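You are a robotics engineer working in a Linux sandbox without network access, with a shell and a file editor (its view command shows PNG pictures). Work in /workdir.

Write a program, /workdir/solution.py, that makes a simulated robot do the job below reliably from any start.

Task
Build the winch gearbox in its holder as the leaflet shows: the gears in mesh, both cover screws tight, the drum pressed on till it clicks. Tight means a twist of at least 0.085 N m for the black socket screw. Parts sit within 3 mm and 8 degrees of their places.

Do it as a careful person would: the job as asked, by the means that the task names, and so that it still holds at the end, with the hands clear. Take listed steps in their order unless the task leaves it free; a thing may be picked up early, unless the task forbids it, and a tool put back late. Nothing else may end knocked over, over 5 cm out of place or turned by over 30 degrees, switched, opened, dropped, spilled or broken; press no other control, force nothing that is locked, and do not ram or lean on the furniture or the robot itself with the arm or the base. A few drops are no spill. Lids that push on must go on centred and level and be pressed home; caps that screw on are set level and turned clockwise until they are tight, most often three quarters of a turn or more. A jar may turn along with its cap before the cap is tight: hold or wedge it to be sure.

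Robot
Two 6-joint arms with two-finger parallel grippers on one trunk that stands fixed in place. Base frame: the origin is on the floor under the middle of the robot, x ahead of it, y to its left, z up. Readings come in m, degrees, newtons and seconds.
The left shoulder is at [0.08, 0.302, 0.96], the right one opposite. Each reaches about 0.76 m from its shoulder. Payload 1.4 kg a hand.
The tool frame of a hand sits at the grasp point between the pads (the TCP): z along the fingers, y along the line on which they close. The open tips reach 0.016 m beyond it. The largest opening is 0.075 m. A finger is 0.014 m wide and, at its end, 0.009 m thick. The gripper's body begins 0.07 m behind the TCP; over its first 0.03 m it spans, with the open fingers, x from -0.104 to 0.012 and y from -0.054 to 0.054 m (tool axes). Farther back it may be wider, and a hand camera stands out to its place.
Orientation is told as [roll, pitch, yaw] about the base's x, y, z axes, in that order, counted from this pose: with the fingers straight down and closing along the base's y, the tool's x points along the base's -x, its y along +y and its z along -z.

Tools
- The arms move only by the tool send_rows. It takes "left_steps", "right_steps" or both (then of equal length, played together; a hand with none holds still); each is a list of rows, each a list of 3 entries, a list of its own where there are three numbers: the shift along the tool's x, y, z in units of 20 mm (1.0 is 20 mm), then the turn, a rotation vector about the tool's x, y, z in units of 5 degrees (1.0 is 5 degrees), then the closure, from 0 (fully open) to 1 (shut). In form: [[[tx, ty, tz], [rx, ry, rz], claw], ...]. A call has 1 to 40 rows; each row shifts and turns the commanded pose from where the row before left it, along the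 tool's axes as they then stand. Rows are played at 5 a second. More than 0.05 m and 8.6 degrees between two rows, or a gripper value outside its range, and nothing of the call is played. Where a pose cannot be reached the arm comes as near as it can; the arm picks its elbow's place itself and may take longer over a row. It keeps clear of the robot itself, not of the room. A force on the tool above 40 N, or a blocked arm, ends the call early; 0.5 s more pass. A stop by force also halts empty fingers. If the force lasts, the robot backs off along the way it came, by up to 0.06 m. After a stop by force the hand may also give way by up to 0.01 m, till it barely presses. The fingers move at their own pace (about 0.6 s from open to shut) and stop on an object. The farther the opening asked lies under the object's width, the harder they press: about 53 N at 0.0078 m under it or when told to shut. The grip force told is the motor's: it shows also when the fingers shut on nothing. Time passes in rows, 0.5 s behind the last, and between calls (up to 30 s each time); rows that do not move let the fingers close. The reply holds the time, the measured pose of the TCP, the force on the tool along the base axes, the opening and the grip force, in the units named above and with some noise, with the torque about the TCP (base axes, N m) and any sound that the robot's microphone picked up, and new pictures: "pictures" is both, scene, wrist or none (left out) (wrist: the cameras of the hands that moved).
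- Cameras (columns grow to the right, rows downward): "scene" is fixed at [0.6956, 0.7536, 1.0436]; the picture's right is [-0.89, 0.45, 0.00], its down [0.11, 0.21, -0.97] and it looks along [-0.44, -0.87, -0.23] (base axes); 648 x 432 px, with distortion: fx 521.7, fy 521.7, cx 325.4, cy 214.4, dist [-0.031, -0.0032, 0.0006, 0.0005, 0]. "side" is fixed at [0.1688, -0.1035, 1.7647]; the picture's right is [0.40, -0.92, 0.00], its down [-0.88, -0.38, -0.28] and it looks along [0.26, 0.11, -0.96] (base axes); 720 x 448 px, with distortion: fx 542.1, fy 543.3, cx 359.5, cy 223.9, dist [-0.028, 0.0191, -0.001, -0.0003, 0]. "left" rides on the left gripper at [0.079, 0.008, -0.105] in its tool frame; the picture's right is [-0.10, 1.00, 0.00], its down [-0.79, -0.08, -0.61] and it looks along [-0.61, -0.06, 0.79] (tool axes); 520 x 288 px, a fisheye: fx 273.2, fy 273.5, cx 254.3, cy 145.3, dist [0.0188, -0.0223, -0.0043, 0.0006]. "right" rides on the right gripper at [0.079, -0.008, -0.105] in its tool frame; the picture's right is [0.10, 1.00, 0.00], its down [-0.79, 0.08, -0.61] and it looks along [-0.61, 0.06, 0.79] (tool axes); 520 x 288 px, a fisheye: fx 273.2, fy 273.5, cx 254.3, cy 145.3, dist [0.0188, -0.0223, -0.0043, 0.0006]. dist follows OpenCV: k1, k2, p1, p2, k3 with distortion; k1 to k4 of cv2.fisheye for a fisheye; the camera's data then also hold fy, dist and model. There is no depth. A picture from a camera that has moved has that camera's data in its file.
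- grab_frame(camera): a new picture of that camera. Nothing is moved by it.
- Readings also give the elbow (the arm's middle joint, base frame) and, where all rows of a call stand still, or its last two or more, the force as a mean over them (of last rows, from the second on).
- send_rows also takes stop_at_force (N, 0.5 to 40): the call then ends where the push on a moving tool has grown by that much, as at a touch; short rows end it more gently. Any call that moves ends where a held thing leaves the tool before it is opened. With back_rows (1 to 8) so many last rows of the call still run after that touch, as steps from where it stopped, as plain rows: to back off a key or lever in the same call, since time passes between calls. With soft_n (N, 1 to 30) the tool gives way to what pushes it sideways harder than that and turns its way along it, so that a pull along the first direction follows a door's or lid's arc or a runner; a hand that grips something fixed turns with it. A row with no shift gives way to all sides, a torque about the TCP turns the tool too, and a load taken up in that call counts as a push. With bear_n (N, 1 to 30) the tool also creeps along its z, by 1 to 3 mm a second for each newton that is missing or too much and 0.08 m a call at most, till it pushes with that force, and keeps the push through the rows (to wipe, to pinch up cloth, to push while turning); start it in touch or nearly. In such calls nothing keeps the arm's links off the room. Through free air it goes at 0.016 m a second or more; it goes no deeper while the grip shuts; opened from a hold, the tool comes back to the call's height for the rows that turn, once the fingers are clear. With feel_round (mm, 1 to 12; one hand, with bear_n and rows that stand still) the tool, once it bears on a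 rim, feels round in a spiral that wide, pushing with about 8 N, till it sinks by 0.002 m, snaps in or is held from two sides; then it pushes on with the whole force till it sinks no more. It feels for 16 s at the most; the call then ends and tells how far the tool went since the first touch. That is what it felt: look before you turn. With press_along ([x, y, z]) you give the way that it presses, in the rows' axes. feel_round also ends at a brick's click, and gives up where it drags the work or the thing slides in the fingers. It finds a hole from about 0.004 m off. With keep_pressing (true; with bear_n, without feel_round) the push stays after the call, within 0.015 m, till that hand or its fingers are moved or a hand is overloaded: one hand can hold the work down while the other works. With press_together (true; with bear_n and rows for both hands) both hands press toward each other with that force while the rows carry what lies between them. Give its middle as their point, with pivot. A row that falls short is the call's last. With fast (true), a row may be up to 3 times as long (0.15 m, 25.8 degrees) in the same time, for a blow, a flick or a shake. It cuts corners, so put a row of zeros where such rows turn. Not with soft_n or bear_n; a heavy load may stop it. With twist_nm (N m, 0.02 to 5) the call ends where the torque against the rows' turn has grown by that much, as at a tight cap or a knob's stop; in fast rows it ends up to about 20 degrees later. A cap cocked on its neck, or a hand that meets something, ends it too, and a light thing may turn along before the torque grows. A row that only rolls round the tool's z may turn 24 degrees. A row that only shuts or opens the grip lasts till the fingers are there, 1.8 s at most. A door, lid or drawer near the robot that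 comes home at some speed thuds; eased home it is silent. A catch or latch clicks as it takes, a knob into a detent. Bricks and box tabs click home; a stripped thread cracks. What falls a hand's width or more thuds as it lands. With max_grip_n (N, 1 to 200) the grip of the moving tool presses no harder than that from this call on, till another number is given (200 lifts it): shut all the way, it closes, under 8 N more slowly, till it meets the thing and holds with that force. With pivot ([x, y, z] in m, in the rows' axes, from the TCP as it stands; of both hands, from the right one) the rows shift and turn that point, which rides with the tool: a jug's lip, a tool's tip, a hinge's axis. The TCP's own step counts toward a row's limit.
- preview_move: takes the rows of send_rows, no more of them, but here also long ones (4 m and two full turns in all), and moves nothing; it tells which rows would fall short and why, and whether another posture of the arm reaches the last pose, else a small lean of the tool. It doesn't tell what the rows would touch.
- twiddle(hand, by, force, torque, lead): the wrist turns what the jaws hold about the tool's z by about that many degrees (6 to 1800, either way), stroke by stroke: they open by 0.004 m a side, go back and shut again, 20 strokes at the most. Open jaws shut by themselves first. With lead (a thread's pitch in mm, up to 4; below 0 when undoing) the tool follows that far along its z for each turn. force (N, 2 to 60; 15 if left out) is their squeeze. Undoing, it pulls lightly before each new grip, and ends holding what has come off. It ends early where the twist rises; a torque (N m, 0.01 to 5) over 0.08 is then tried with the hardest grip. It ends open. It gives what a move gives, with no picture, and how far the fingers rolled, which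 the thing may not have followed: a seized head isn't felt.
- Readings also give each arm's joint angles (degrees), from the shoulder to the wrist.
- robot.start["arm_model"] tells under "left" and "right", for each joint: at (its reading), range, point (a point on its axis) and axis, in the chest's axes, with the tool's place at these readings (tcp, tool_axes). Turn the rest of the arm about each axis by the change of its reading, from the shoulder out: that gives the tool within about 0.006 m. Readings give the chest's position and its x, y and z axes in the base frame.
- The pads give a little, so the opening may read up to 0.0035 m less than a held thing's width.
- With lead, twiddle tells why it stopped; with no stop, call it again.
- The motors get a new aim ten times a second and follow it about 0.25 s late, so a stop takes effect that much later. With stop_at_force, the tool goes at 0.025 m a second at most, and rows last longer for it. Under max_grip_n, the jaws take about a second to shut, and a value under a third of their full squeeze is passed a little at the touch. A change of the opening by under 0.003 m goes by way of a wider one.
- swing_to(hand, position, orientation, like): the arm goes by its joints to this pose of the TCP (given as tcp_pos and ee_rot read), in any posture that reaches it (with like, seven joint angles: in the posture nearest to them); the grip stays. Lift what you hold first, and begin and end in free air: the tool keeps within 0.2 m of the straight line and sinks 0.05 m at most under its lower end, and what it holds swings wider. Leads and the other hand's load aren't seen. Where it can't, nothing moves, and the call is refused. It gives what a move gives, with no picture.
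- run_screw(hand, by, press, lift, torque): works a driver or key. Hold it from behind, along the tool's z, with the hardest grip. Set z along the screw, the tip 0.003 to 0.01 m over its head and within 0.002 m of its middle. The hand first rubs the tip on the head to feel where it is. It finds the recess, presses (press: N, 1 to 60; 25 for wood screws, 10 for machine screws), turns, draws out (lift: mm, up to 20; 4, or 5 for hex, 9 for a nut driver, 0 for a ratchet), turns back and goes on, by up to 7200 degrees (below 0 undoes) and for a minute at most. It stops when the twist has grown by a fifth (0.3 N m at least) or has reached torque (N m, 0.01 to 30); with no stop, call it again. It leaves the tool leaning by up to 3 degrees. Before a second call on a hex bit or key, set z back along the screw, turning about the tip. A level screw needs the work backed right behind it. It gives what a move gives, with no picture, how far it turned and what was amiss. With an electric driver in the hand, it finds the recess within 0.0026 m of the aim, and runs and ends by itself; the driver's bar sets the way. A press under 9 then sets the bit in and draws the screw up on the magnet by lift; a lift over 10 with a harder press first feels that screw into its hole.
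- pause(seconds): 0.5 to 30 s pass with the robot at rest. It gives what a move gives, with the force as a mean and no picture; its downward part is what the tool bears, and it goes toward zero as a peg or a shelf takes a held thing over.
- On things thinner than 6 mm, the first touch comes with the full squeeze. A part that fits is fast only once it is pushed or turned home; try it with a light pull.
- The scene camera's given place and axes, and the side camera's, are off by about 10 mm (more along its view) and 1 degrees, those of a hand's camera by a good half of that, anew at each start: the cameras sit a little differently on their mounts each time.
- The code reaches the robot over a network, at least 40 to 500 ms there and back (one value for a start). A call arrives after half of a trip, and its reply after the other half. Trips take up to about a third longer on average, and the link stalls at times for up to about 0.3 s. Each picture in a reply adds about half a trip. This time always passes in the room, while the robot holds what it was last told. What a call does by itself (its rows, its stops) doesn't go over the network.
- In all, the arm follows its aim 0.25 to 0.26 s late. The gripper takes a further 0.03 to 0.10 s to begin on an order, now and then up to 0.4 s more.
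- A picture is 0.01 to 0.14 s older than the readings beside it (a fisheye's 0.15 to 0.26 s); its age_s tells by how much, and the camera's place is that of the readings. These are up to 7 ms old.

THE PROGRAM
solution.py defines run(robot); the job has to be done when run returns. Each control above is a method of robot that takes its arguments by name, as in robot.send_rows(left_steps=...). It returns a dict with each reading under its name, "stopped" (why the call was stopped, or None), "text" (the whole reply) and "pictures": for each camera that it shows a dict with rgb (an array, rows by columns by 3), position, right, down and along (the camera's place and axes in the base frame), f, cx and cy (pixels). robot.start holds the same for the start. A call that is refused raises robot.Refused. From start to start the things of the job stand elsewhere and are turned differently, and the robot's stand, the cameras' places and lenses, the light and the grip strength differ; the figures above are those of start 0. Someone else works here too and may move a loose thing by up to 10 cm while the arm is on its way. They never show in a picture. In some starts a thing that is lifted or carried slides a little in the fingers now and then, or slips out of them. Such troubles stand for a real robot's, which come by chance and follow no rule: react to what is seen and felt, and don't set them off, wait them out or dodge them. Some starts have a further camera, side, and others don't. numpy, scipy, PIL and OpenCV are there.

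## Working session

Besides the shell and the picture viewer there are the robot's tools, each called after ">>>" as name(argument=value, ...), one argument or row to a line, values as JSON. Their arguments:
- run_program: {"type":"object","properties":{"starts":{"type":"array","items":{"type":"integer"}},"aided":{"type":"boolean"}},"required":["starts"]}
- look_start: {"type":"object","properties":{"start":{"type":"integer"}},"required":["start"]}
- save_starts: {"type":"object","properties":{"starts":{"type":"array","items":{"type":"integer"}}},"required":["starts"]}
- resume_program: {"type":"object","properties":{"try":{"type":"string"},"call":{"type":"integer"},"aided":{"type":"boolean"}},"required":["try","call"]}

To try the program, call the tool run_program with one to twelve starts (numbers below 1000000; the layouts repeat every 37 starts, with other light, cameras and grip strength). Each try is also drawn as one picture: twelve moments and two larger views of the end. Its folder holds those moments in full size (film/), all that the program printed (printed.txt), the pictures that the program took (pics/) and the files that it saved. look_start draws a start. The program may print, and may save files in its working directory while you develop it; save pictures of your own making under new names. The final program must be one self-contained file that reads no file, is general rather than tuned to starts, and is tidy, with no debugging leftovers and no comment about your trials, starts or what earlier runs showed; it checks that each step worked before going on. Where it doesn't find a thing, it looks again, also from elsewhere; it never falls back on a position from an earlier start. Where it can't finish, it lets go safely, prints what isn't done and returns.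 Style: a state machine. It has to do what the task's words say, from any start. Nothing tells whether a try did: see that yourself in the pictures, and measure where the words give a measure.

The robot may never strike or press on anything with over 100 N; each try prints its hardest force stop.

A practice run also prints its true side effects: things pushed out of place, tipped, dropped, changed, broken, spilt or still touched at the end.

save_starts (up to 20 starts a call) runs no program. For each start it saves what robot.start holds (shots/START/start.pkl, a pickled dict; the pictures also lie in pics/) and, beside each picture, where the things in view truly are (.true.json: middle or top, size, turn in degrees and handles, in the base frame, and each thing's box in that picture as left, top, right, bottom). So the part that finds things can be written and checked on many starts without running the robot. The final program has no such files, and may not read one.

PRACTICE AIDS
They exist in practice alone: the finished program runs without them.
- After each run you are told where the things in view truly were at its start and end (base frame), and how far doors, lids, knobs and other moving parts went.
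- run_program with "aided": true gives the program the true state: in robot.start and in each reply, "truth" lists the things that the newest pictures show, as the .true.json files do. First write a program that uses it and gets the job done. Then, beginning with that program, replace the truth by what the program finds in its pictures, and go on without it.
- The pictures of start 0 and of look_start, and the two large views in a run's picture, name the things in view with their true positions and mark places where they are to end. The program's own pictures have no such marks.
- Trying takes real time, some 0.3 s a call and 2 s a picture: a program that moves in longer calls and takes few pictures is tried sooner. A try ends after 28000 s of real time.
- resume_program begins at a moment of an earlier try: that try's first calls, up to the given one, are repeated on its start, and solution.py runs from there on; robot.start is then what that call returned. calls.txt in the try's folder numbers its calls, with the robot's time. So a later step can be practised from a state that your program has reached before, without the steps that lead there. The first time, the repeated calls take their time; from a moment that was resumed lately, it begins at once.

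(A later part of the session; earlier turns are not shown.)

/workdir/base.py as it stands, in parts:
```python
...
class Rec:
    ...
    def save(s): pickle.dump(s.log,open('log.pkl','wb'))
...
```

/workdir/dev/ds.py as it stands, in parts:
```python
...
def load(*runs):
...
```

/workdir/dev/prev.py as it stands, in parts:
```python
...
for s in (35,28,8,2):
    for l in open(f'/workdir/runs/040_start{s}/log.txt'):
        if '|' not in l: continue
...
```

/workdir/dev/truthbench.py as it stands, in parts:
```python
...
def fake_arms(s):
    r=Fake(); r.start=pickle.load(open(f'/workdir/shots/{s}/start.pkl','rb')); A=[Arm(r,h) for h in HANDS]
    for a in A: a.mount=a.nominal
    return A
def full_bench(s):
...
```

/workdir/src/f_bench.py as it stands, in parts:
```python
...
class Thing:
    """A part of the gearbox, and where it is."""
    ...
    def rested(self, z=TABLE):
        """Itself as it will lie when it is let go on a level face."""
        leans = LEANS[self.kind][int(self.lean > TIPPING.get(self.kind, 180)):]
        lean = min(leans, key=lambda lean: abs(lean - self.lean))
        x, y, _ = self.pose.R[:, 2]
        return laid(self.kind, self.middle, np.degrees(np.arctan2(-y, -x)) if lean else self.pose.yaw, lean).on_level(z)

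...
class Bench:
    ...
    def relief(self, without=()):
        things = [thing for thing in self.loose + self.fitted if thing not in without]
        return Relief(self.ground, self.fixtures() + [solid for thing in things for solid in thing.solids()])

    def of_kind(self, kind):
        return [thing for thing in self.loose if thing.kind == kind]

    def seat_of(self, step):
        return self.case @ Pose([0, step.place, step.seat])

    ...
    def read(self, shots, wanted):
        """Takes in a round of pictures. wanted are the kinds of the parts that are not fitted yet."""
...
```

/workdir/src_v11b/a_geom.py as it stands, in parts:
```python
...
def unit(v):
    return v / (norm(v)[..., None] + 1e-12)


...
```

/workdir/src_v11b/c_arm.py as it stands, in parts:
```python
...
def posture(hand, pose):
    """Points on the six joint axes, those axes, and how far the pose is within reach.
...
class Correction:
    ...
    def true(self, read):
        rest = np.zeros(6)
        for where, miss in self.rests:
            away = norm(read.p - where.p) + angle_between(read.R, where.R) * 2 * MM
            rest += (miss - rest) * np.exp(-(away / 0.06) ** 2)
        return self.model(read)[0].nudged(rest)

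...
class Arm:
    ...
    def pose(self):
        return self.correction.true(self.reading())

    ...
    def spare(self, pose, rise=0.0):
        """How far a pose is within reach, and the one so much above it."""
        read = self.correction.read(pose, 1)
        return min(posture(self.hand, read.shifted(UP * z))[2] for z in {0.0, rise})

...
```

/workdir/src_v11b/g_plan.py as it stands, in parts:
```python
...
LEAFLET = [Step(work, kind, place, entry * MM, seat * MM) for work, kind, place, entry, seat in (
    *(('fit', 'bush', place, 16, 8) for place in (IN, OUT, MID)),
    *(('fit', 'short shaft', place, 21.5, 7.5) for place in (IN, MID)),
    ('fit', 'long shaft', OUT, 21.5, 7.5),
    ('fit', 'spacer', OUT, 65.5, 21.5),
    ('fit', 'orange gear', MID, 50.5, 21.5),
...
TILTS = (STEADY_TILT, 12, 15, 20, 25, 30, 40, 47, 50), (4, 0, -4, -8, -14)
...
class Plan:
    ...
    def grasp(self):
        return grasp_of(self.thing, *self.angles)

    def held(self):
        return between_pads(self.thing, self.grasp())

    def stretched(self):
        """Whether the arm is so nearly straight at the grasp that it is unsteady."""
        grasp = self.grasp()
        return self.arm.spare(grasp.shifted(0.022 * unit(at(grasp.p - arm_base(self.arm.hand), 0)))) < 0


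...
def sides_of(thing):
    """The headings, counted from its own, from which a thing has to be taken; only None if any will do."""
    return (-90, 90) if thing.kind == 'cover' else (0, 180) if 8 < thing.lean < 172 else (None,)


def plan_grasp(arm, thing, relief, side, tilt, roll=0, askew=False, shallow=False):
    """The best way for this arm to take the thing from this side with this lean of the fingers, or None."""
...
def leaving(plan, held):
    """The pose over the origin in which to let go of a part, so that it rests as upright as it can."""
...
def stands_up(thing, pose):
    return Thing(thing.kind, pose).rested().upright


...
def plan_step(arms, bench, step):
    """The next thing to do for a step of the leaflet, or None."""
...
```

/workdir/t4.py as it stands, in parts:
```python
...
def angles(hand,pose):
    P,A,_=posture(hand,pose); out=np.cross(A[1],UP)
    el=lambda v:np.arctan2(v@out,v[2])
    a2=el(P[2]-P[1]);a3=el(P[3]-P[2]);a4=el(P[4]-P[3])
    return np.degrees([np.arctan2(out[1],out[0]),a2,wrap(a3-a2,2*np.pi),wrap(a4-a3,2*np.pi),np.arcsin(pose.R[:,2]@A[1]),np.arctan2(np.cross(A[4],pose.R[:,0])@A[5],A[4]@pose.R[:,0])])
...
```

View /tmp/a.png

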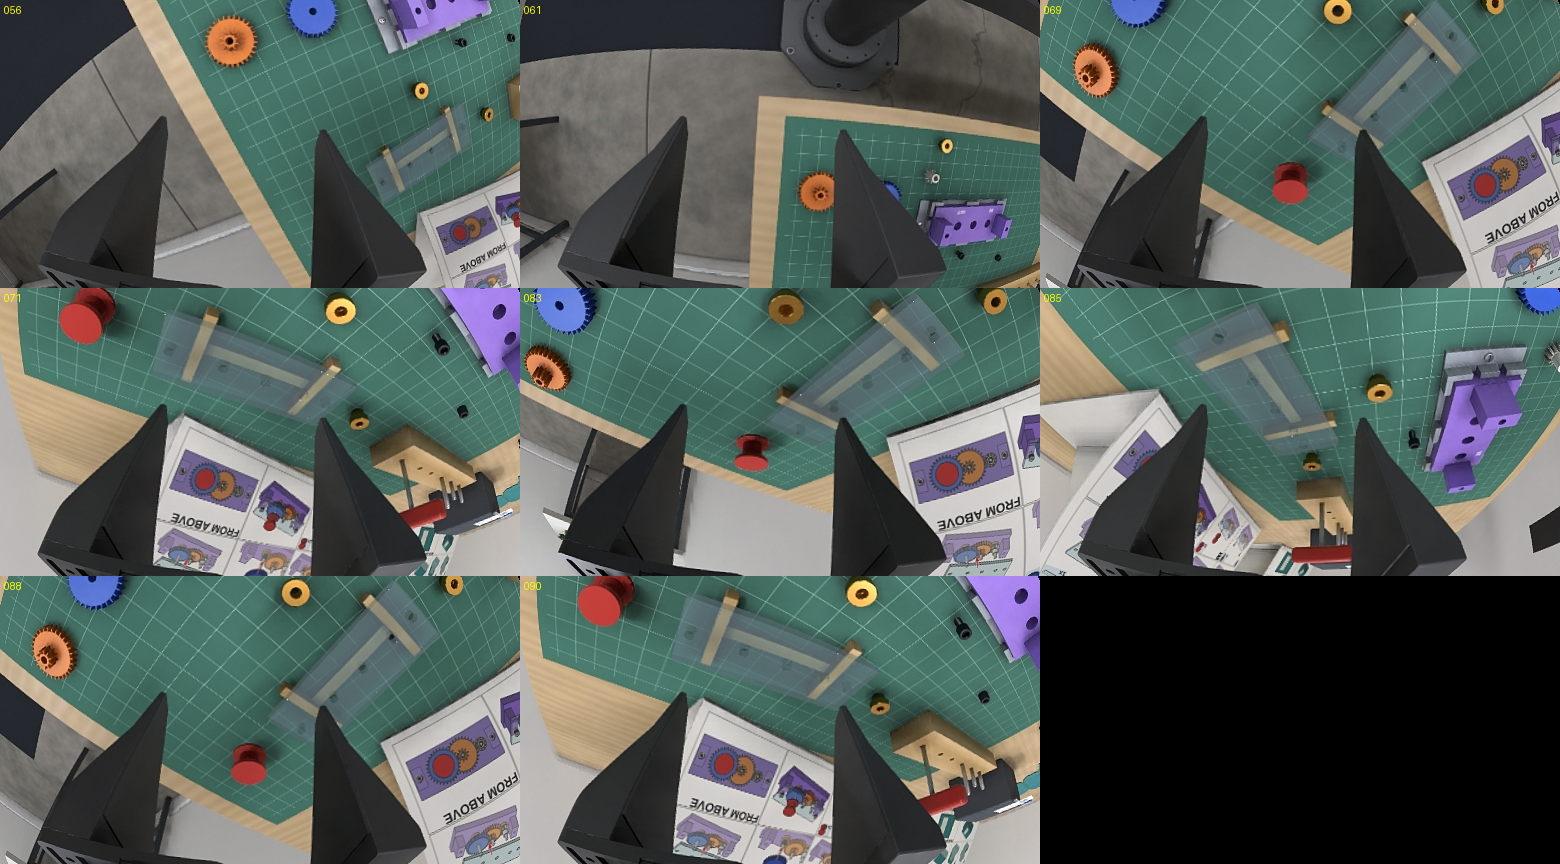

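```bash
cd /workdir; python3 - <<'E'
from PIL import Image
fs=['runs/045_start22/film/08_259s.png','runs/045_start22/film/09_325s.png','runs/045_start22/pics/000_scene.png','runs/045_start22/pics/000_side.png']
ims=[Image.open(f).convert('RGB') for f in fs]; print([i.size for i in ims])
s=Image.new('RGB',(1440,900))
for i,im in enumerate(ims): s.paste(im,(720*(i%2),450*(i//2)))
s.save('/tmp/b.png')
E
cat dev/truthbench.py; python3 -c "
import json,glob
for t in json.load(open(glob.glob('shots/22/pics/*side*.true.json')[0])) if True else []:
    print(t if 'leaf' in str(t) or 'stand' in str(t) or 'rest' in str(t) else '', end='')
"
```

```text
[(640, 400), (640, 400), (648, 432), (720, 448)]
exec(open('/workdir/dev/survey.py').read())
WANT=[s.kind for s in LEAFLET]
def truth_bench(s):
    T=layout(s); B=Bench(); B.mat[:]=True
    for t in T:
        n=t['name']; c=np.array(t['centre']); k=KINDS.get(n)
        if 'case' in n: B.case=Pose(at(c,TABLE),spin(t['yaw']+90))
        elif 'parts block' in n: B.block=Pose(at(c,TABLE),spin(t['yaw']+90))
        elif 'gearbox cover' in n: B.rest=Pose(at(c,TABLE),spin(t['yaw']+90)); B.loose.append(Thing('cover',B.rest.shifted(UP*REST_TOP)))
        elif k: B.loose.append(Thing(k,Pose(at(c,TABLE+HOLE_FLOOR if 'shaft' in k else .756 if c[2]>.76 else TABLE))))
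        elif 'feeder' in n and 'size' in t:
            m=(abs((CELLS-at(c,0))@spin(t['yaw']))[...,:2]<np.array(t['size'][:2])/2+.015).all(-1); B.ground[m]=80
    B.bare=B.table=(CELLS[...,0]>.16)&(CELLS[...,0]<.8)&(B.ground==0)
    return B,T
def fake_arms(s):
    r=Fake(); r.start=pickle.load(open(f'/workdir/shots/{s}/start.pkl','rb')); A=[Arm(r,h) for h in HANDS]
    for a in A: a.mount=a.nominal
    return A
def full_bench(s):
    B,T=truth_bench(s)
    if B.case is None:
        p=pickle.load(open(f'/workdir/shots/{s}/start.pkl','rb'))['pictures']['scene']; r,g,b=p['rgb'].astype(float).transpose(2,0,1)
        m=grown(grown((b>1.45*g)&(r>1.1*g)&(b>1.15*r),-1),1); _,_,st,c=cv2.connectedComponentsWithStats(np.uint8(m)); best_=None
        for k in np.argsort(-st[1:,4])+1:
            d=np.array(p['along'])+np.array(p['right'])*(c[k][0]-p['cx'])/p['f']+np.array(p['down'])*(c[k][1]-p['cy'])/p['f']; q=p['position']+d*(.762-p['position'][2])/d[2]
            if .25<q[0]<.52 and abs(q[1])<.16: break
        B.case=Pose(at(q,TABLE))
    sh=sorted(B.of_kind('short shaft'),key=lambda t:norm(t.pose.p-B.of_kind('long shaft')[0].pose.p)); u=unit(sh[1].pose.p-B.of_kind('long shaft')[0].pose.p)
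    B.block=Pose(at(sh[1].pose.p-u*.085,TABLE),spin(np.degrees(np.arctan2(-u[0],u[1]))))
    d=CELLS-B.case.p; B.mat=(d[...,0]>-.11)&(d[...,0]<.25)&(abs(d[...,1])<.25)
    B.bare=B.table=(CELLS[...,0]>.16)&(CELLS[...,0]<.8)&(B.ground==0)
    return B,T
```

```bash
cd /workdir; cat > /tmp/d.py <<'E'
import pickle,sys,numpy as np
f=open(f'runs/{sys.argv[1]}/log.pkl','rb'); n=-1
want=set(range(int(sys.argv[2]),int(sys.argv[3])+1))
while True:
    try: name,k,o=pickle.load(f)
    except EOFError: break
    n+=1
    if n in want and name=='send_rows':
        h='right' if k.get('right_steps') else 'left'
        print(n,len(k[h+'_steps']),o[h+'_tcp_pos'],o[h+'_ee_rot'],'F',o[h+'_wrist_force'],'T',o[h+'_wrist_torque'],'q',o[h+'_joint angles'],'elb',o[h+'_elbow'],(o['stopped'] or '')[:60], [l for l in o['text'].split('\n') if 'short' in l or 'heard' in l or 'sound' in l][:2])
E
python3 /tmp/d.py 045_start22 45 57; python3 /tmp/d.py 045_start22 69 76; cat src/c_arm.py
```

```text
45 1 [0.3142, -0.2186, 0.9042] [-1.6, 22.5, 0.2] F [3.7, 0.7, -0.5] T [-0.01, -0.02, 0.03] q [13.5, 31.1, 0.0, 90.3, 80.8, 86.5, 12.4] elb [0.2108, -0.2626, 1.1845]  []
47 30 [0.5649, -0.0054, 0.794] [-7.6, -41.5, 99.7] F [-6.8, -3.0, -0.1] T [0.01, 0.1, 0.01] q [23.5, 68.5, 0.0, 44.6, 45.9, 52.7, -66.2] elb [0.3036, -0.1954, 1.0589]  []
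48 1 [0.5675, -0.0044, 0.7971] [-8.4, -41.6, 100.2] F [-6.6, -2.0, 0.5] T [0.03, 0.01, 0.03] q [23.5, 68.5, 0.0, 44.1, 45.8, 52.7, -66.2] elb [0.3036, -0.1954, 1.0589]  []
49 40 [0.5237, -0.0556, 0.8324] [6.4, -2.5, -51.1] F [6.8, 3.3, 0.7] T [-0.04, 0.0, -0.02] q [23.4, 62.2, 0.0, 43.8, 67.1, 90.6, 74.3] elb [0.2941, -0.2021, 1.0825]  []
50 1 [0.5236, -0.0556, 0.8325] [6.4, -2.5, -51.1] F [6.8, 2.9, 0.9] T [-0.05, 0.02, 0.02] q [23.4, 62.2, 0.0, 43.8, 67.1, 90.6, 74.3] elb [0.2941, -0.2021, 1.0825]  []
51 24 [0.562, -0.0253, 0.8333] [-1.4, -27.4, 29.2] F [6.4, 4.5, 0.1] T [0.0, 0.06, 0.0] q [29.1, 60.3, 0.0, 48.8, 43.4, 91.3, -0.1] elb [0.2763, -0.1791, 1.0908]  []
52 1 [0.5616, -0.0254, 0.8326] [-1.4, -27.3, 29.2] F [5.4, 2.7, -0.8] T [-0.03, 0.01, 0.01] q [29.1, 60.4, 0.0, 48.9, 43.4, 91.3, -0.1] elb [0.2763, -0.1791, 1.0908]  []
54 24 [0.5861, -0.0339, 0.7981] [-14.1, -47.3, 109.4] F [-9.1, -3.2, 2.2] T [0.06, 0.0, 0.01] q [18.1, 71.4, 0.0, 40.3, 49.2, 44.1, -77.0] elb [0.3166, -0.2156, 1.0447]  []
55 1 [0.5871, -0.0339, 0.7983] [-14.4, -47.1, 109.5] F [-9.0, -2.9, 0.9] T [0.04, -0.02, 0.03] q [18.1, 71.5, 0.0, 40.0, 49.2, 44.3, -76.9] elb [0.3166, -0.2156, 1.0447]  []
56 5 [0.5859, -0.0253, 0.7815] [-13.8, -50.6, 110.6] F [-2.5, -0.5, -2.3] T [-0.01, 0.08, -0.02] q [18.0, 76.3, 0.0, 35.2, 50.1, 40.5, -77.5] elb [0.3208, -0.2143, 1.0217] stopped in row 5 (right hand): the force on the tool passed  []
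57 2 [0.5873, -0.0249, 0.7839] [-14.6, -50.6, 111.2] F [9.2, 1.9, -0.3] T [-0.03, 0.03, 0.0] q [18.0, 76.0, 0.0, 35.4, 49.7, 40.5, -77.5] elb [0.324, -0.2125, 1.0233]  []
69 32 [0.5765, -0.033, 0.7885] [8.1, 21.5, -77.7] F [-10.2, -3.9, -3.4] T [0.0, 0.02, 0.01] q [17.6, 75.8, 0.0, 34.0, 59.6, 69.6, 98.7] elb [0.3205, -0.2189, 1.0272]  []
70 1 [0.576, -0.0331, 0.788] [7.9, 21.5, -77.8] F [-26.2, -7.8, -4.4] T [0.0, 0.02, 0.0] q [17.6, 75.8, 0.0, 34.1, 59.6, 69.6, 98.7] elb [0.3205, -0.2189, 1.0272]  []
72 10 [0.5826, -0.0333, 0.8017] [9.7, 16.2, -84.9] F [7.2, 3.0, -0.9] T [0.02, 0.02, 0.02] q [19.4, 68.6, 0.0, 43.7, 54.0, 76.9, 107.2] elb [0.3108, -0.2121, 1.0558]  []
73 1 [0.5812, -0.0334, 0.8005] [9.4, 16.2, -85.0] F [7.2, 3.0, -0.9] T [0.01, 0.03, 0.04] q [19.4, 68.6, 0.0, 44.0, 54.0, 76.9, 107.2] elb [0.3108, -0.2121, 1.0558]  []
75 8 [0.5709, -0.0221, 0.81] [11.6, 34.9, -70.6] F [0.8, 0.0, 0.1] T [-0.01, 0.02, -0.01] q [15.5, 76.4, 0.0, 34.3, 57.8, 55.1, 93.4] elb [0.3283, -0.2262, 1.0206] stopped in row 8 (right hand): the force on the tool passed  []
76 2 [0.5696, -0.0234, 0.8069] [11.1, 34.9, -71.0] F [-2.7, -0.7, -1.0] T [0.02, 0.01, 0.02] q [15.4, 76.6, 0.0, 34.6, 57.8, 55.1, 93.4] elb [0.3263, -0.2268, 1.0203]  []
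# --------------------------------------------------------------------------
# The arms
# --------------------------------------------------------------------------

UPPER_ARM, FOREARM, WRIST_LINK = 0.264, 0.2522, 0.074
WRIST_IN_TOOL = np.array([-0.044, 0.0, -0.1663])
ELBOW_CRANK = 13.76
PLAY = 0.009                                # radians: more than the play of the first joint
# The robot keeps these balls on its hand (tool frame, and radius) clear of its trunk's front top edge (x and z).
HAND_BALLS = np.array([[x, y * side, z, radius] for side in (-1, 1) for x, y, z, radius in (
    (-1, 26, 2, 26), (-31, 34, 1, 13), (-3, 36, -35, 26), (74, 0, -142, 46), (-80, 35, -80, 40))]) * MM
BEAM_CORNER = np.array([0.148, 0.850])
PORCH = 0.255                               # from this x on, the hand can turn clear of the trunk
SQUARES = np.array([[i, j, 0] for i in range(-2, 3) for j in range(-2, 3)]) * GRID


def arm_base(hand):
    return np.array([0.06, 0.3 * SIDE[hand], 0.96])


def posture(hand, pose):
    """Points on the six joint axes, those axes, and how far the pose is within reach.

    The last is a length: the least of what is left of the arm's stretch, of the room before
    the trunk and of the joints' ranges, with a degree counted as two millimetres.
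    """
    base, wrist, fingers = arm_base(hand), pose @ WRIST_IN_TOOL, pose.R[:, 2]
    out = unit(at(wrist - base, 0))
    pitch = np.array([-out[1], out[0], 0.0])
    link = unit(fingers - pitch * (fingers @ pitch))
    shoulder, knuckle = base + 0.02 * out, wrist - WRIST_LINK * link
    span = norm(knuckle - shoulder)
    reach = np.clip(span, 0.05, UPPER_ARM + FOREARM - 1e-5)
    upper = (np.arctan2((knuckle - shoulder) @ out, knuckle[2] - shoulder[2])
             - np.arccos((UPPER_ARM ** 2 + reach ** 2 - FOREARM ** 2) / (2 * UPPER_ARM * reach)))
    bend = np.arccos((reach ** 2 - UPPER_ARM ** 2 - FOREARM ** 2) / (2 * UPPER_ARM * FOREARM))
    elbow = shoulder + UPPER_ARM * (np.sin(upper) * out + np.cos(upper) * UP)
    swivel = cross(pitch, link)
    elbow_angle = np.degrees(bend) + ELBOW_CRANK
    wrist_angle = wrap(np.degrees(np.arctan2(link @ out, link[2]) - upper) - elbow_angle)
    roll_angle = np.degrees(np.arccos(np.clip(swivel @ pose.R[:, 0], -1, 1)))
    across = -SIDE[hand] * np.degrees(np.arctan2(out[1], out[0]))
    beam = norm(np.maximum((pose @ HAND_BALLS[:, :3])[:, ::2] - BEAM_CORNER, 0)) - HAND_BALLS[:, 3]
    spare = min(UPPER_ARM + FOREARM - span, beam.min(),
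                2 * MM * min(170 - elbow_angle, 87 - abs(wrist_angle), 118 - roll_angle, 66 - across))
    return (np.array([base, shoulder, elbow, knuckle, wrist, wrist]),
            np.array([UP, pitch, pitch, pitch, swivel, fingers]), spare)


class Correction:
    """Maps the pose that an arm reads to its true pose over the mat; learnt from pictures.

    Its terms are six joint offsets, the sag of four joints under their load, and a small
    turn and shift of the tool and a shift of the base.
    """
    MEAN = np.r_[np.zeros(6), np.radians([0.02, 0.15, 0.5, 0.4]), np.zeros(9)]
    SIGMA = np.r_[np.radians([0.5, 0.5, 0.8, 1.6, 1.5, 1.5, 0.03, 0.12, 0.2, 0.3, 0.35, 0.35, 0.35]),
                  np.array([1.5, 1.5, 1.5, 20, 20, 2]) * MM]
    MASSES = np.array([1.0, 1.0, 0.45, 0.4, 0.7])
    SCATTER = np.diag(np.square(np.r_[np.radians([0.28] * 3), [1.0 * MM] * 3]))

    def __init__(self, hand):
        self.hand = hand
        self.terms = self.MEAN.copy()
        self.covariance = np.diag(self.SIGMA ** 2)
        self.looks = []             # the latest readings, each with the pose that was seen at it
        self.rests = []             # and with what the terms leave unexplained of that

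    def model(self, read):
        """The true pose by the terms alone, and how it changes with them."""
        points, axes, _ = posture(self.hand, read)
        centres = np.array([(points[1] + points[2]) / 2, (points[2] + points[3]) / 2,
                            0.3 * points[3] + 0.7 * points[4], points[4], read @ np.array([-0.04, 0, -0.1])])
        moments = (cross(UP, axes[1:5, None]) * (centres - points[1:5, None])).sum(2)
        loads = -9.81 * np.triu(moments) @ self.MASSES
        angles = self.terms[:6] + np.r_[0, self.terms[6:10] * loads, 0]
        pose = read @ Pose(self.terms[13:16], turn(self.terms[10:13]))
        for point, axis, angle in zip(points[::-1], axes[::-1], angles[::-1]):
            R = turn(axis * angle)
            pose = Pose(point - R @ point, R) @ pose
        joints = np.r_[axes.T, cross(axes, pose.p - points).T]
        tool = np.kron(np.eye(2), pose.R)
        return pose.shifted(self.terms[16:]), np.c_[joints, joints[:, 1:5] * loads, tool, np.eye(6)[:, 3:]]

    def true(self, read):
        rest = np.zeros(6)
        for where, miss in self.rests:
            away = norm(read.p - where.p) + angle_between(read.R, where.R) * 2 * MM
            rest += (miss - rest) * np.exp(-(away / 0.06) ** 2)
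        return self.model(read)[0].nudged(rest)

    def read(self, true, rounds=4):
        """The reading at which the tool truly has this pose."""
        pose = true
        for _ in range(rounds):
            pose = pose.nudged(true.minus(self.true(pose)))
        return pose

    def doubt(self, read):
        J = self.model(read)[1]
        return J @ self.covariance @ J.T + self.SCATTER

    def learn(self, read, seen, covariance):
        """Takes in a pose that is known but for whole squares of the grid; None if it can't be."""
        pose, J = self.model(read)
        spread = J @ self.covariance @ J.T + self.SCATTER + covariance
        expected = self.true(read)
        misses = np.array([seen.shifted(shift).minus(expected) for shift in SQUARES])
        surprises = (misses * np.linalg.solve(spread, misses.T).T).sum(1)
        if surprises.min() > 70:
            return None
        seen = seen.shifted(SQUARES[surprises.argmin()])
        miss = seen.minus(pose)
        gain = self.covariance @ J.T @ np.linalg.inv(spread * max(1, miss @ np.linalg.solve(spread, miss) / 15))
        self.terms = self.terms + gain @ miss
        self.covariance = self.covariance - gain @ J @ self.covariance
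        self.looks = self.looks[-2:] + [(read, seen)]
        self.rests = [(where, pose.minus(self.model(where)[0])) for where, pose in self.looks]
        return seen

    def shift_base(self, shift):
        self.terms[16:] += shift
        self.looks = []


class Arm:
    """One arm with its gripper and camera. All poses given to it and by it are true poses."""

    def __init__(self, robot, hand):
        self.robot, self.hand = robot, hand
        self.correction = Correction(hand)
        self.reply = robot.start
        self.aim = self.reading()
        self.claw = 0.0
        self.nominal = self.reading().inv() @ camera_pose(robot.start['pictures'][hand])
        self.mount = None
        self.barred = []            # poses that have proved to be of no use
        self.clicked = False        # whether a catch has been heard since this was last cleared

    def value(self, name):
        return self.reply[f'{self.hand}_{name}']

    def reading(self):
        about_x, about_y, about_z = (turn(v) for v in np.diag(np.radians(self.value('ee_rot'))))
        return Pose(self.value('tcp_pos'), about_z @ about_y @ about_x @ FINGERS_DOWN)

    @property
    def pose(self):
        return self.correction.true(self.reading())

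    @property
    def width(self):
        return self.value('gripper_width')

    @property
    def force(self):
        return np.array(self.reply.get(f'{self.hand}_mean force', self.value('wrist_force')))

    def spare(self, pose, rise=0.0):
        """How far a pose is within reach, and the one so much above it."""
        read = self.correction.read(pose, 1)
        return min(posture(self.hand, read.shifted(UP * z))[2] for z in {0.0, rise})

    def beside(self, pose):
        """A pose from which the way to this one takes up the first joint's play, always to the same side."""
        return pose.shifted(cross(pose.p - arm_base(self.hand), UP) * PLAY)

    def rows(self, start, goal, step, swing=8.0):
        """Rows that lead straight from one commanded pose to another."""
        local = start.inv() @ goal
        twist = rotvec(local.R)
        count = int(np.ceil(max(norm(local.p) / step, np.degrees(norm(twist)) / swing, 1e-6)))
        return [[(turn(-twist * k / count) @ local.p / count / 0.02).tolist(),
                 (np.degrees(twist) / count / 5).tolist(), self.claw] for k in range(count)]

    def still(self, count):
        return [[[0, 0, 0], [0, 0, 0], self.claw]] * count

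    def send(self, rows, aim, **options):
        """Plays rows, and tells why they were stopped. aim is where they leave the command."""
        for k in range(0, len(rows), 40):
            self.reply = self.robot.send_rows(**{f'{self.hand}_steps': rows[k:k + 40]}, **options)
            self.clicked |= any(sound in str(self.reply.get('heard')) for sound in ('snap', 'click'))
            if self.reply['stopped'] or 'out of reach' in self.reply['text']:
                aim = self.reading()
                break
        self.aim = aim
        if 'left the tool' in (self.reply['stopped'] or ''):
            raise Trouble('the part has slipped out of the fingers')
        return self.reply['stopped']

    def path(self, poses, step, swing=8.0):
        """Rows through these poses, and the commanded pose at their end."""
        rows, aim = [], self.aim
        for pose in poses:
            goal = self.correction.read(pose)
            rows += self.rows(aim, goal, step, swing)
            aim = goal
        return rows, aim

    def can_pass(self, poses):
        """Whether the robot says that its own body does not keep the arm from the last of these poses.

        Close to the trunk, the whole way has to be free.
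        """
        rows, _ = self.path(poses[::-(1 + len(poses) // 40)][::-1], 1.0, 180)
        text = self.robot.preview_move(**{f'{self.hand}_steps': rows})['text']
        if poses[-1].p[0] < PORCH:
            return 'fall short' not in text
        return "robot's body" not in text or f'{len(rows)} (row' not in text

    def move(self, *poses, step=0.03, learn=0.0, opening=None, **options):
        """Goes through the poses on straight lines, with the fingers set first; why it was stopped, if it was.

        The joints' friction leaves the hand off its command. What it leaves after a way down
        repeats itself, and the share learn of it is taken out of the ways that follow.
        """
        if opening is not None:
            self.claw = 1 - opening / OPENING
        rows, aim = self.path(poses, step)
        stopped = self.send(self.still(2 * (opening is not None)) + rows, aim, **options)
        now = self.reading()
        self.aim = self.aim.toward(now, 0.8 if norm(self.aim.p - now.p) > 4.5 * MM else learn)
        return stopped

    def touch(self, depth, force):
        """Goes slowly straight down, by depth at the most; whether the hand met something."""
        start = self.aim
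        goal = self.shifted_aim(-UP * depth)
        stopped = self.send(self.rows(start, goal, 1.5 * MM), goal, stop_at_force=force)
        if stopped:
            now = self.reading()
            self.aim = start.toward(goal, (start.p[2] - now.p[2]) / (start.p[2] - goal.p[2])).toward(now, 0.3)
        return bool(stopped)

    def shifted_aim(self, way):
        now = self.reading()
        return self.aim.nudged(self.correction.read(self.correction.true(now).shifted(way)).minus(now))

    def shift(self, way, step=2 * MM, settle=0, **options):
        """Goes on by this way from where the command stands."""
        aim = self.shifted_aim(way)
        return self.send(self.rows(self.aim, aim, step) + self.still(settle), aim, **options)

    def twist(self, angle, torque):
        """Turns the tool slowly about its own z, by angle at the most; whether it met this torque."""
        count = int(np.ceil(angle / 2))
        rows = [[[0, 0, 0], [0, 0, angle / count / 5], self.claw]] * count
        return 'torque' in (self.send(rows, self.aim @ Pose([0, 0, 0], spin(angle)), twist_nm=torque) or '')

    def wiggle(self, point, yaws, sink=0.0, **options):
        """Turns through these angles about the upright line through a point, sinking at the start."""
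        now = self.reading()
        true = self.correction.true(now)
        rows, aim = [], self.aim
        for count, yaw in enumerate(yaws, 1):
            pose = Pose(point + spin(yaw) @ (true.p - point) - UP * sink * min(1, count / 3), spin(yaw) @ true.R)
            goal = self.aim.nudged(self.correction.read(pose).minus(now))
            rows += self.rows(aim, goal, 0.01)
            aim = goal
        return self.send(rows, aim, **options)

    def set_opening(self, width, **options):
        self.claw = float(np.clip(1 - width / OPENING, 0, 1))
        return self.send(self.still(2), self.aim, **options)

    def snap(self):
        """A picture with the pose that the arm reads. Pictures are late, so the arm rests for a row first."""
        self.send(self.still(1), self.aim, pictures='wrist')
        return dict(self.reply['pictures'][self.hand], read=self.reading())

    def look(self, picture=None):
        """A picture with the camera's true pose. What it tells is learnt by the correction."""
        picture = picture or self.snap()
        read = picture['read']
        tool = self.correction.true(read)
        shot = Shot(picture, tool @ self.mount)
        shot.hidden = gripper_mask(shot, tool, self.width) | trunk_mask(shot)
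        lever = np.eye(6)
        lever[3:, :3] = cross(np.eye(3), shot.pose.p - tool.p).T
        doubt = lever @ self.correction.doubt(read) @ lever.T
        found = locate_on_grid(shot, 2.5 * np.sqrt(np.diag(doubt)))
        back = np.linalg.inv(lever)
        seen = found and self.correction.learn(read, found[0] @ self.mount.inv(), back @ found[1] @ back.T)
        shot.located = seen is not None
        shot.tool = seen or tool
        shot.pose = shot.tool @ self.mount
        return shot
```

View /tmp/b.png

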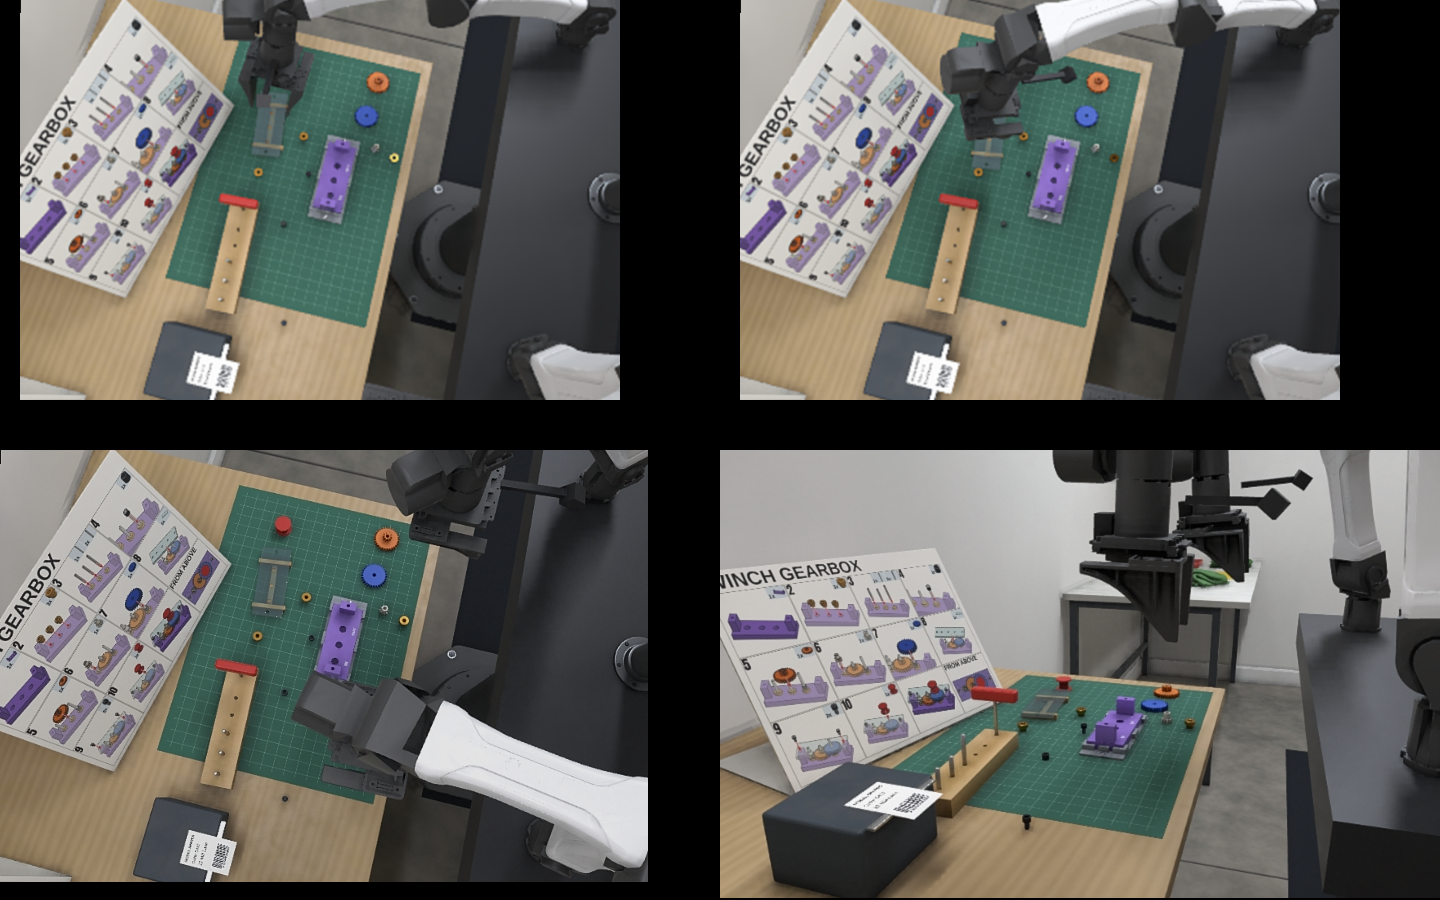

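```bash
cd /workdir; nproc; cat > dev/t_str.py <<'E'
exec(open('/workdir/dev/truthbench.py').read())
import multiprocessing as mp
def elbow(arm,pose):
    P=posture(arm.hand,pose)[0]; return 13.76+np.degrees(np.arccos(unit(P[2]-P[1])@unit(P[3]-P[2])))
def one(s):
    try: B,T=full_bench(s)
    except Exception as e: return f'{s} ERR {e}'
    A=fake_arms(s); out=[]
    for k,st in enumerate(LEAFLET):
        if st.work!='fit': continue
        for _ in range(3):
            if not B.of_kind(st.kind): break
            p=plan_step(A,B,st)
            if not p: out.append(f'{st.kind}:NONE'); break
            g=p.grasp(); e=elbow(p.arm,g)
            if e<52 or not p.step: out.append(f'{st.kind}{np.round(p.thing.pose.p[:2],2)}{p.arm.hand[0]}{p.angles[:3]} e{e:.0f}{"S"*int(p.stretched())}{"" if p.step else " ASIDE"}')
            if p.step:
                B.loose.remove(p.thing); p.thing.pose=B.seat_of(st); B.fitted.append(p.thing); break
            p.thing.pose=Thing(p.thing.kind,p.goal).rested().pose
    return f'{s} '+' | '.join(out)
with mp.Pool(4) as P:
    for r in P.imap(one,range(37)): print(r,flush=True)
E
time OMP_NUM_THREADS=1 timeout 280 python3 dev/t_str.py
```

```text
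2
0 spacer[0.57 0.11]l(-60, 25, 0) e56 ASIDE | orange gear[0.57 0.03]r(48, 40, 0) e66 ASIDE
1 bush[ 0.57 -0.12]r(24, 20, 0) e54 ASIDE
2 
3 bush[0.62 0.19]l(-12, 30, 0) e64 ASIDE | spacer[ 0.49 -0.04]r(-24, 8, 0) e50 | cover[ 0.59 -0.08]r(90, 30, 0) e48 ASIDE
4 bush[0.61 0.18]l(-12, 25, 0) e59 ASIDE | bush[ 0.62 -0.01]r(60, 47, 0) e54 ASIDE | cover[ 0.62 -0.11]r(70, 40, 0) e54 ASIDE
5 pinion[ 0.62 -0.02]r(24, 40, 0) e58 ASIDE | cover[ 0.55 -0.14]r(90, 12, 0) e49 | screw[ 0.64 -0.09]r(24, 40, 0) e63 ASIDE
6 
7 bush[0.54 0.03]l(-24, 20, 0) e52 ASIDE | orange gear[ 0.19 -0.04]l(36, -14, 0) e113 ASIDE
8 spacer[0.2  0.01]l(-60, -14, 0) e89 ASIDE | orange gear[ 0.21 -0.15]r(36, -14, 0) e124 ASIDE
9 bush[ 0.56 -0.02]l(-48, 30, 0) e48 ASIDE | pinion[0.58 0.08]l(-24, 25, 0) e57 ASIDE
10 drum[0.58 0.06]r(72, 50, 5) e47S ASIDE
11 cover[ 0.54 -0.06]r(90, 25, 0) e54 ASIDE | drum[0.6  0.04]l(0, 40, 0) e64 ASIDE
12 short shaft[0.54 0.16]l(36, 8, 0) e50 | cover[ 0.55 -0.12]r(90, 20, 0) e48 ASIDE | screw[ 0.62 -0.15]r(12, 30, 0) e59 ASIDE
13 blue gear[ 0.58 -0.03]r(24, 30, 0) e58 ASIDE
14 bush[0.61 0.24]l(-12, 25, 0) e61 ASIDE
15 bush[ 0.63 -0.04]r(84, 50, -5) e31S ASIDE | screw[0.63 0.02]l(-24, 40, 0) e55 ASIDE
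16 bush[0.58 0.04]r(24, 40, 0) e58 ASIDE | cover[ 0.57 -0.07]l(-90, 47, 0) e58 ASIDE | screw[0.61 0.08]r(36, 50, 10) e52 ASIDE
17 spacer[0.57 0.14]l(-12, 20, 0) e60 ASIDE | spacer[0.4  0.09]r(60, 12, 0) e48 | pinion[ 0.49 -0.05]r(12, 8, 0) e50 | blue gear[ 0.66 -0.27]r(0, 40, 0) e70 ASIDE | drum[ 0.68 -0.  ]l(-54, 50, 5) e30S ASIDE
real	4m40.014s
user	0m0.251s
sys	0m0.082s
```

```bash
cd /workdir; cat > dev/t_22.py <<'E'
exec(open('/workdir/dev/truthbench.py').read())
def elbow(arm,pose):
    P=posture(arm.hand,pose)[0]; return 13.76+np.degrees(np.arccos(unit(P[2]-P[1])@unit(P[3]-P[2])))
s=int(sys.argv[1]); B,T=full_bench(s); A=fake_arms(s)
for st in LEAFLET[:10]:
    t=B.of_kind(st.kind)[0]; B.loose.remove(t); t.pose=B.seat_of(st); B.fitted.append(t)
thing=B.of_kind('cover')[0]; relief=B.relief([thing]); print(thing.pose.p, thing.pose.yaw, B.case.p)
straight = [(tilt,) for tilt in sum(TILTS, (-21,))]
askew = list(itertools.product((-20, -10, 20, 30, 40, 45, 50), (-10, -5, 0, 5, 10), [True]))
for ways in (straight, askew):
    plans=list(filter(None,(plan_grasp(arm,thing,relief,side,*w) for arm in A for side in sides_of(thing) for w in ways)))
    print(len(plans))
    for p in sorted(plans,key=lambda p:-p.merit)[:14]:
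        print(' ',p.arm.hand,p.angles,round(p.merit,2),'e',round(elbow(p.arm,p.grasp())),'S'*int(p.stretched()),'spare',round(p.arm.spare(p.grasp())*1e3), 'up',stands_up(thing, leaving(p, p.held())), 'blind',p.blind)
E
time OMP_NUM_THREADS=1 timeout 60 python3 dev/t_22.py 22
```

```text
[ 0.576 -0.029  0.75 ] 7.0 [0.43 0.05 0.74]
1
  left (-90, 47, 0, False) 1.09 e 36 S spare 9 up True blind False
40
  right (70, 40, 0, False) 3.31 e 56  spare 33 up True blind False
  right (75, 45, 0, False) 3.29 e 56  spare 33 up True blind False
  right (85, 30, -10, False) 3.28 e 54  spare 30 up True blind False
  right (80, 40, -5, False) 3.25 e 55  spare 32 up True blind False
  right (80, 50, 0, False) 3.16 e 53  spare 28 up True blind False
  left (-75, 45, 0, False) 3.16 e 55  spare 31 up True blind False
  right (90, 40, -10, False) 3.14 e 55  spare 31 up True blind False
  right (75, 30, -5, False) 3.11 e 48  spare 22 up True blind False
  right (85, 45, -5, False) 3.08 e 52  spare 27 up True blind False
  right (-90, -10, 10, False) 3.03 e 48  spare 21 up True blind False
  right (85, 50, -5, False) 3.03 e 55  spare 32 up True blind False
  left (-75, 50, 0, False) 2.98 e 63  spare 46 up True blind False
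  right (90, 45, -10, False) 2.96 e 56  spare 34 up True blind False
  left (-80, 45, 5, False) 2.94 e 58  spare 36 up True blind False
real	0m1.921s
user	0m1.877s
sys	0m0.036s
```

```bash
cd /workdir; for f in runs/0{3,4}*/log.txt; do grep -E "plan cover.*ASIDE|TROUBLE|== (set_down|thread) cover" $f | awk -v f=$f '/plan cover/{on=1} on{print f": "$0}' | cut -c1-150 | grep -E "cover" | head -6; done 2>/dev/null | sed 's/runs\///; s/\/log.txt//' | head -70
```

```text
034_start78:  259  625.3    plan cover [ 608.2 -111.6  750. ] right (-90, -10, 10) 68.00 goal [ 545. -205.  740.] -75 ASIDE 2.98  tilt -1
034_start78:  268  651.7 == set_down cover
034_start78:  282  686.5 == thread cover
034_start83:  412  977.2    plan cover [392.7 -76.2 740. ] left (-65, 45, -10) 75.00 goal [377.  83. 740.] -59 ASIDE 0.42  tilt 45
034_start83:  421 1007.9 == set_down cover
034_start83:  433 1037.6 == thread cover
034_start83:  513 1176.1 !! TROUBLE the cover does not go down to its seat
035_start77:  294  737.2    plan cover [592.  -65.6 750. ] right (90, 30, 0) 68.00 goal [457. -77. 740.] 15 ASIDE 4.41  tilt 30
035_start77:  303  763.0 == set_down cover
035_start77:  307  773.8 !! TROUBLE the cover is not where it was
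035_start77:  328  849.0 == thread cover
036_start16:  251  571.9    plan cover [566.5 -64.1 750. ] left (-90, 47, 0) 68.00 goal [ 489. -117.  740.] -75 ASIDE 3.58  tilt 47
036_start16:  260  595.0 == set_down cover
036_start16:  272  626.1 == thread cover
036_start27:  253  677.5    plan cover [ 525.2 -221.8  750. ] right (-90, 8, 0) 68.00 goal [425.  43. 740.] 105 ASIDE 5.11  tilt 8
036_start27:  262  714.8 == set_down cover
036_start27:  275  751.8 == thread cover
038_start25:  274  758.1    plan cover [624.1 -81.1 750. ] right (90, 50, 0) 68.00 goal [417.  -29.  746.9] 0 ASIDE 3.26  tilt 44
038_start25:  283  785.9 == set_down cover
038_start25:  288  804.3 !! TROUBLE the cover is not where it was
038_start25:  300  848.7    plan cover [418.  -30.7 740. ] right (90, 8, 0) 68.00 goal [449. -29. 740.] 0 ASIDE 5.44  tilt 8
038_start25:  308  870.5 == set_down cover
038_start25:  324  921.8 == thread cover
039_start22:  264  610.1    plan cover [580.9 -35.8 750. ] right (-90, 40, 0) 68.00 goal [449. 203. 740.] 30 ASIDE 3.40  tilt 40
039_start22:  267  618.9 !! TROUBLE the hand met something on the way down to the cover
039_start22:  286  673.0    plan cover [602.8 -26.7 750. ] right (85, 30, -10) 69.40 goal [ 497. -141.  740.] 30 ASIDE 3.34  tilt 30
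039_start22:  292  691.4 !! TROUBLE the fingers stand 0 mm apart on the cover
039_start22:  310  741.5    plan cover [623.  -20.2 740. ] right (70, 40, -5) 75.00 goal [ 497. -141.  740.] 30 ASIDE 2.12 BLIND tilt 40
039_start22:  316  757.4 !! TROUBLE the fingers stand 6 mm apart on the cover
039_start33:  229  530.2    plan cover [573.7 -88.8 750. ] left (-90, 50, 0) 68.00 goal [449.  155.  746.9] -15 ASIDE 2.12  tilt 44
039_start33:  237  553.3 == set_down cover
039_start33:  248  578.5 == thread cover
041_start19:  295  756.1    plan cover [ 573.8 -109.6  750. ] right (90, 30, 0, False) 68.00 goal [ 473. -189.  740.] -15 ASIDE 4.50  til
041_start19:  303  775.9 == set_down cover
041_start19:  314  801.7 == thread cover
043_start160:  254  495.8    plan cover [ 533.4 -116.   750. ] right (90, 15, 0, False) 68.00 goal [ 449. -205.  740.] -15 ASIDE 4.59  ti
043_start160:  263  517.4 == set_down cover
043_start160:  275  542.3 == thread cover
045_start106:   35   88.4    plan cover [498.4   4.  750. ] right (-90, 25, 0, False) 68.00 goal [ 369. -101.  740.] -15 ASIDE 4.54  tilt
045_start106:   52  158.1 == thread cover
045_start106:   54  162.4 == set_down cover
045_start106:   73  227.5 == thread cover
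045_start22:   45  110.6    plan cover [589.8 -38.8 750. ] right (-90, 40, 0, False) 68.00 goal [449. 203. 740.] 30 ASIDE 3.57  tilt 40
045_start22:   52  158.3    plan cover [588.3 -35.8 750. ] right (90, 47, 0, False) 68.00 goal [ 497. -141.  740.] 60 ASIDE 3.29  tilt 47
045_start22:   56  179.3 !! TROUBLE the hand met something on the way down to the cover
045_start22:   67  232.4    plan cover [588.5 -34.9 750. ] right (-90, -21, 0, False) 68.00 goal [ 521. -165.  740.] -60 ASIDE 1.78  tilt
045_start22:   70  251.9    plan cover [588.9 -42.9 750. ] right (-90, -14, 0, False) 68.00 goal [ 473. -165.  740.] 90 ASIDE 3.70  tilt 
045_start22:   73  259.4    plan cover [587.7 -34.9 750. ] right (-90, -21, 0, False) 68.00 goal [ 521. -165.  740.] -60 ASIDE 1.41  tilt
```

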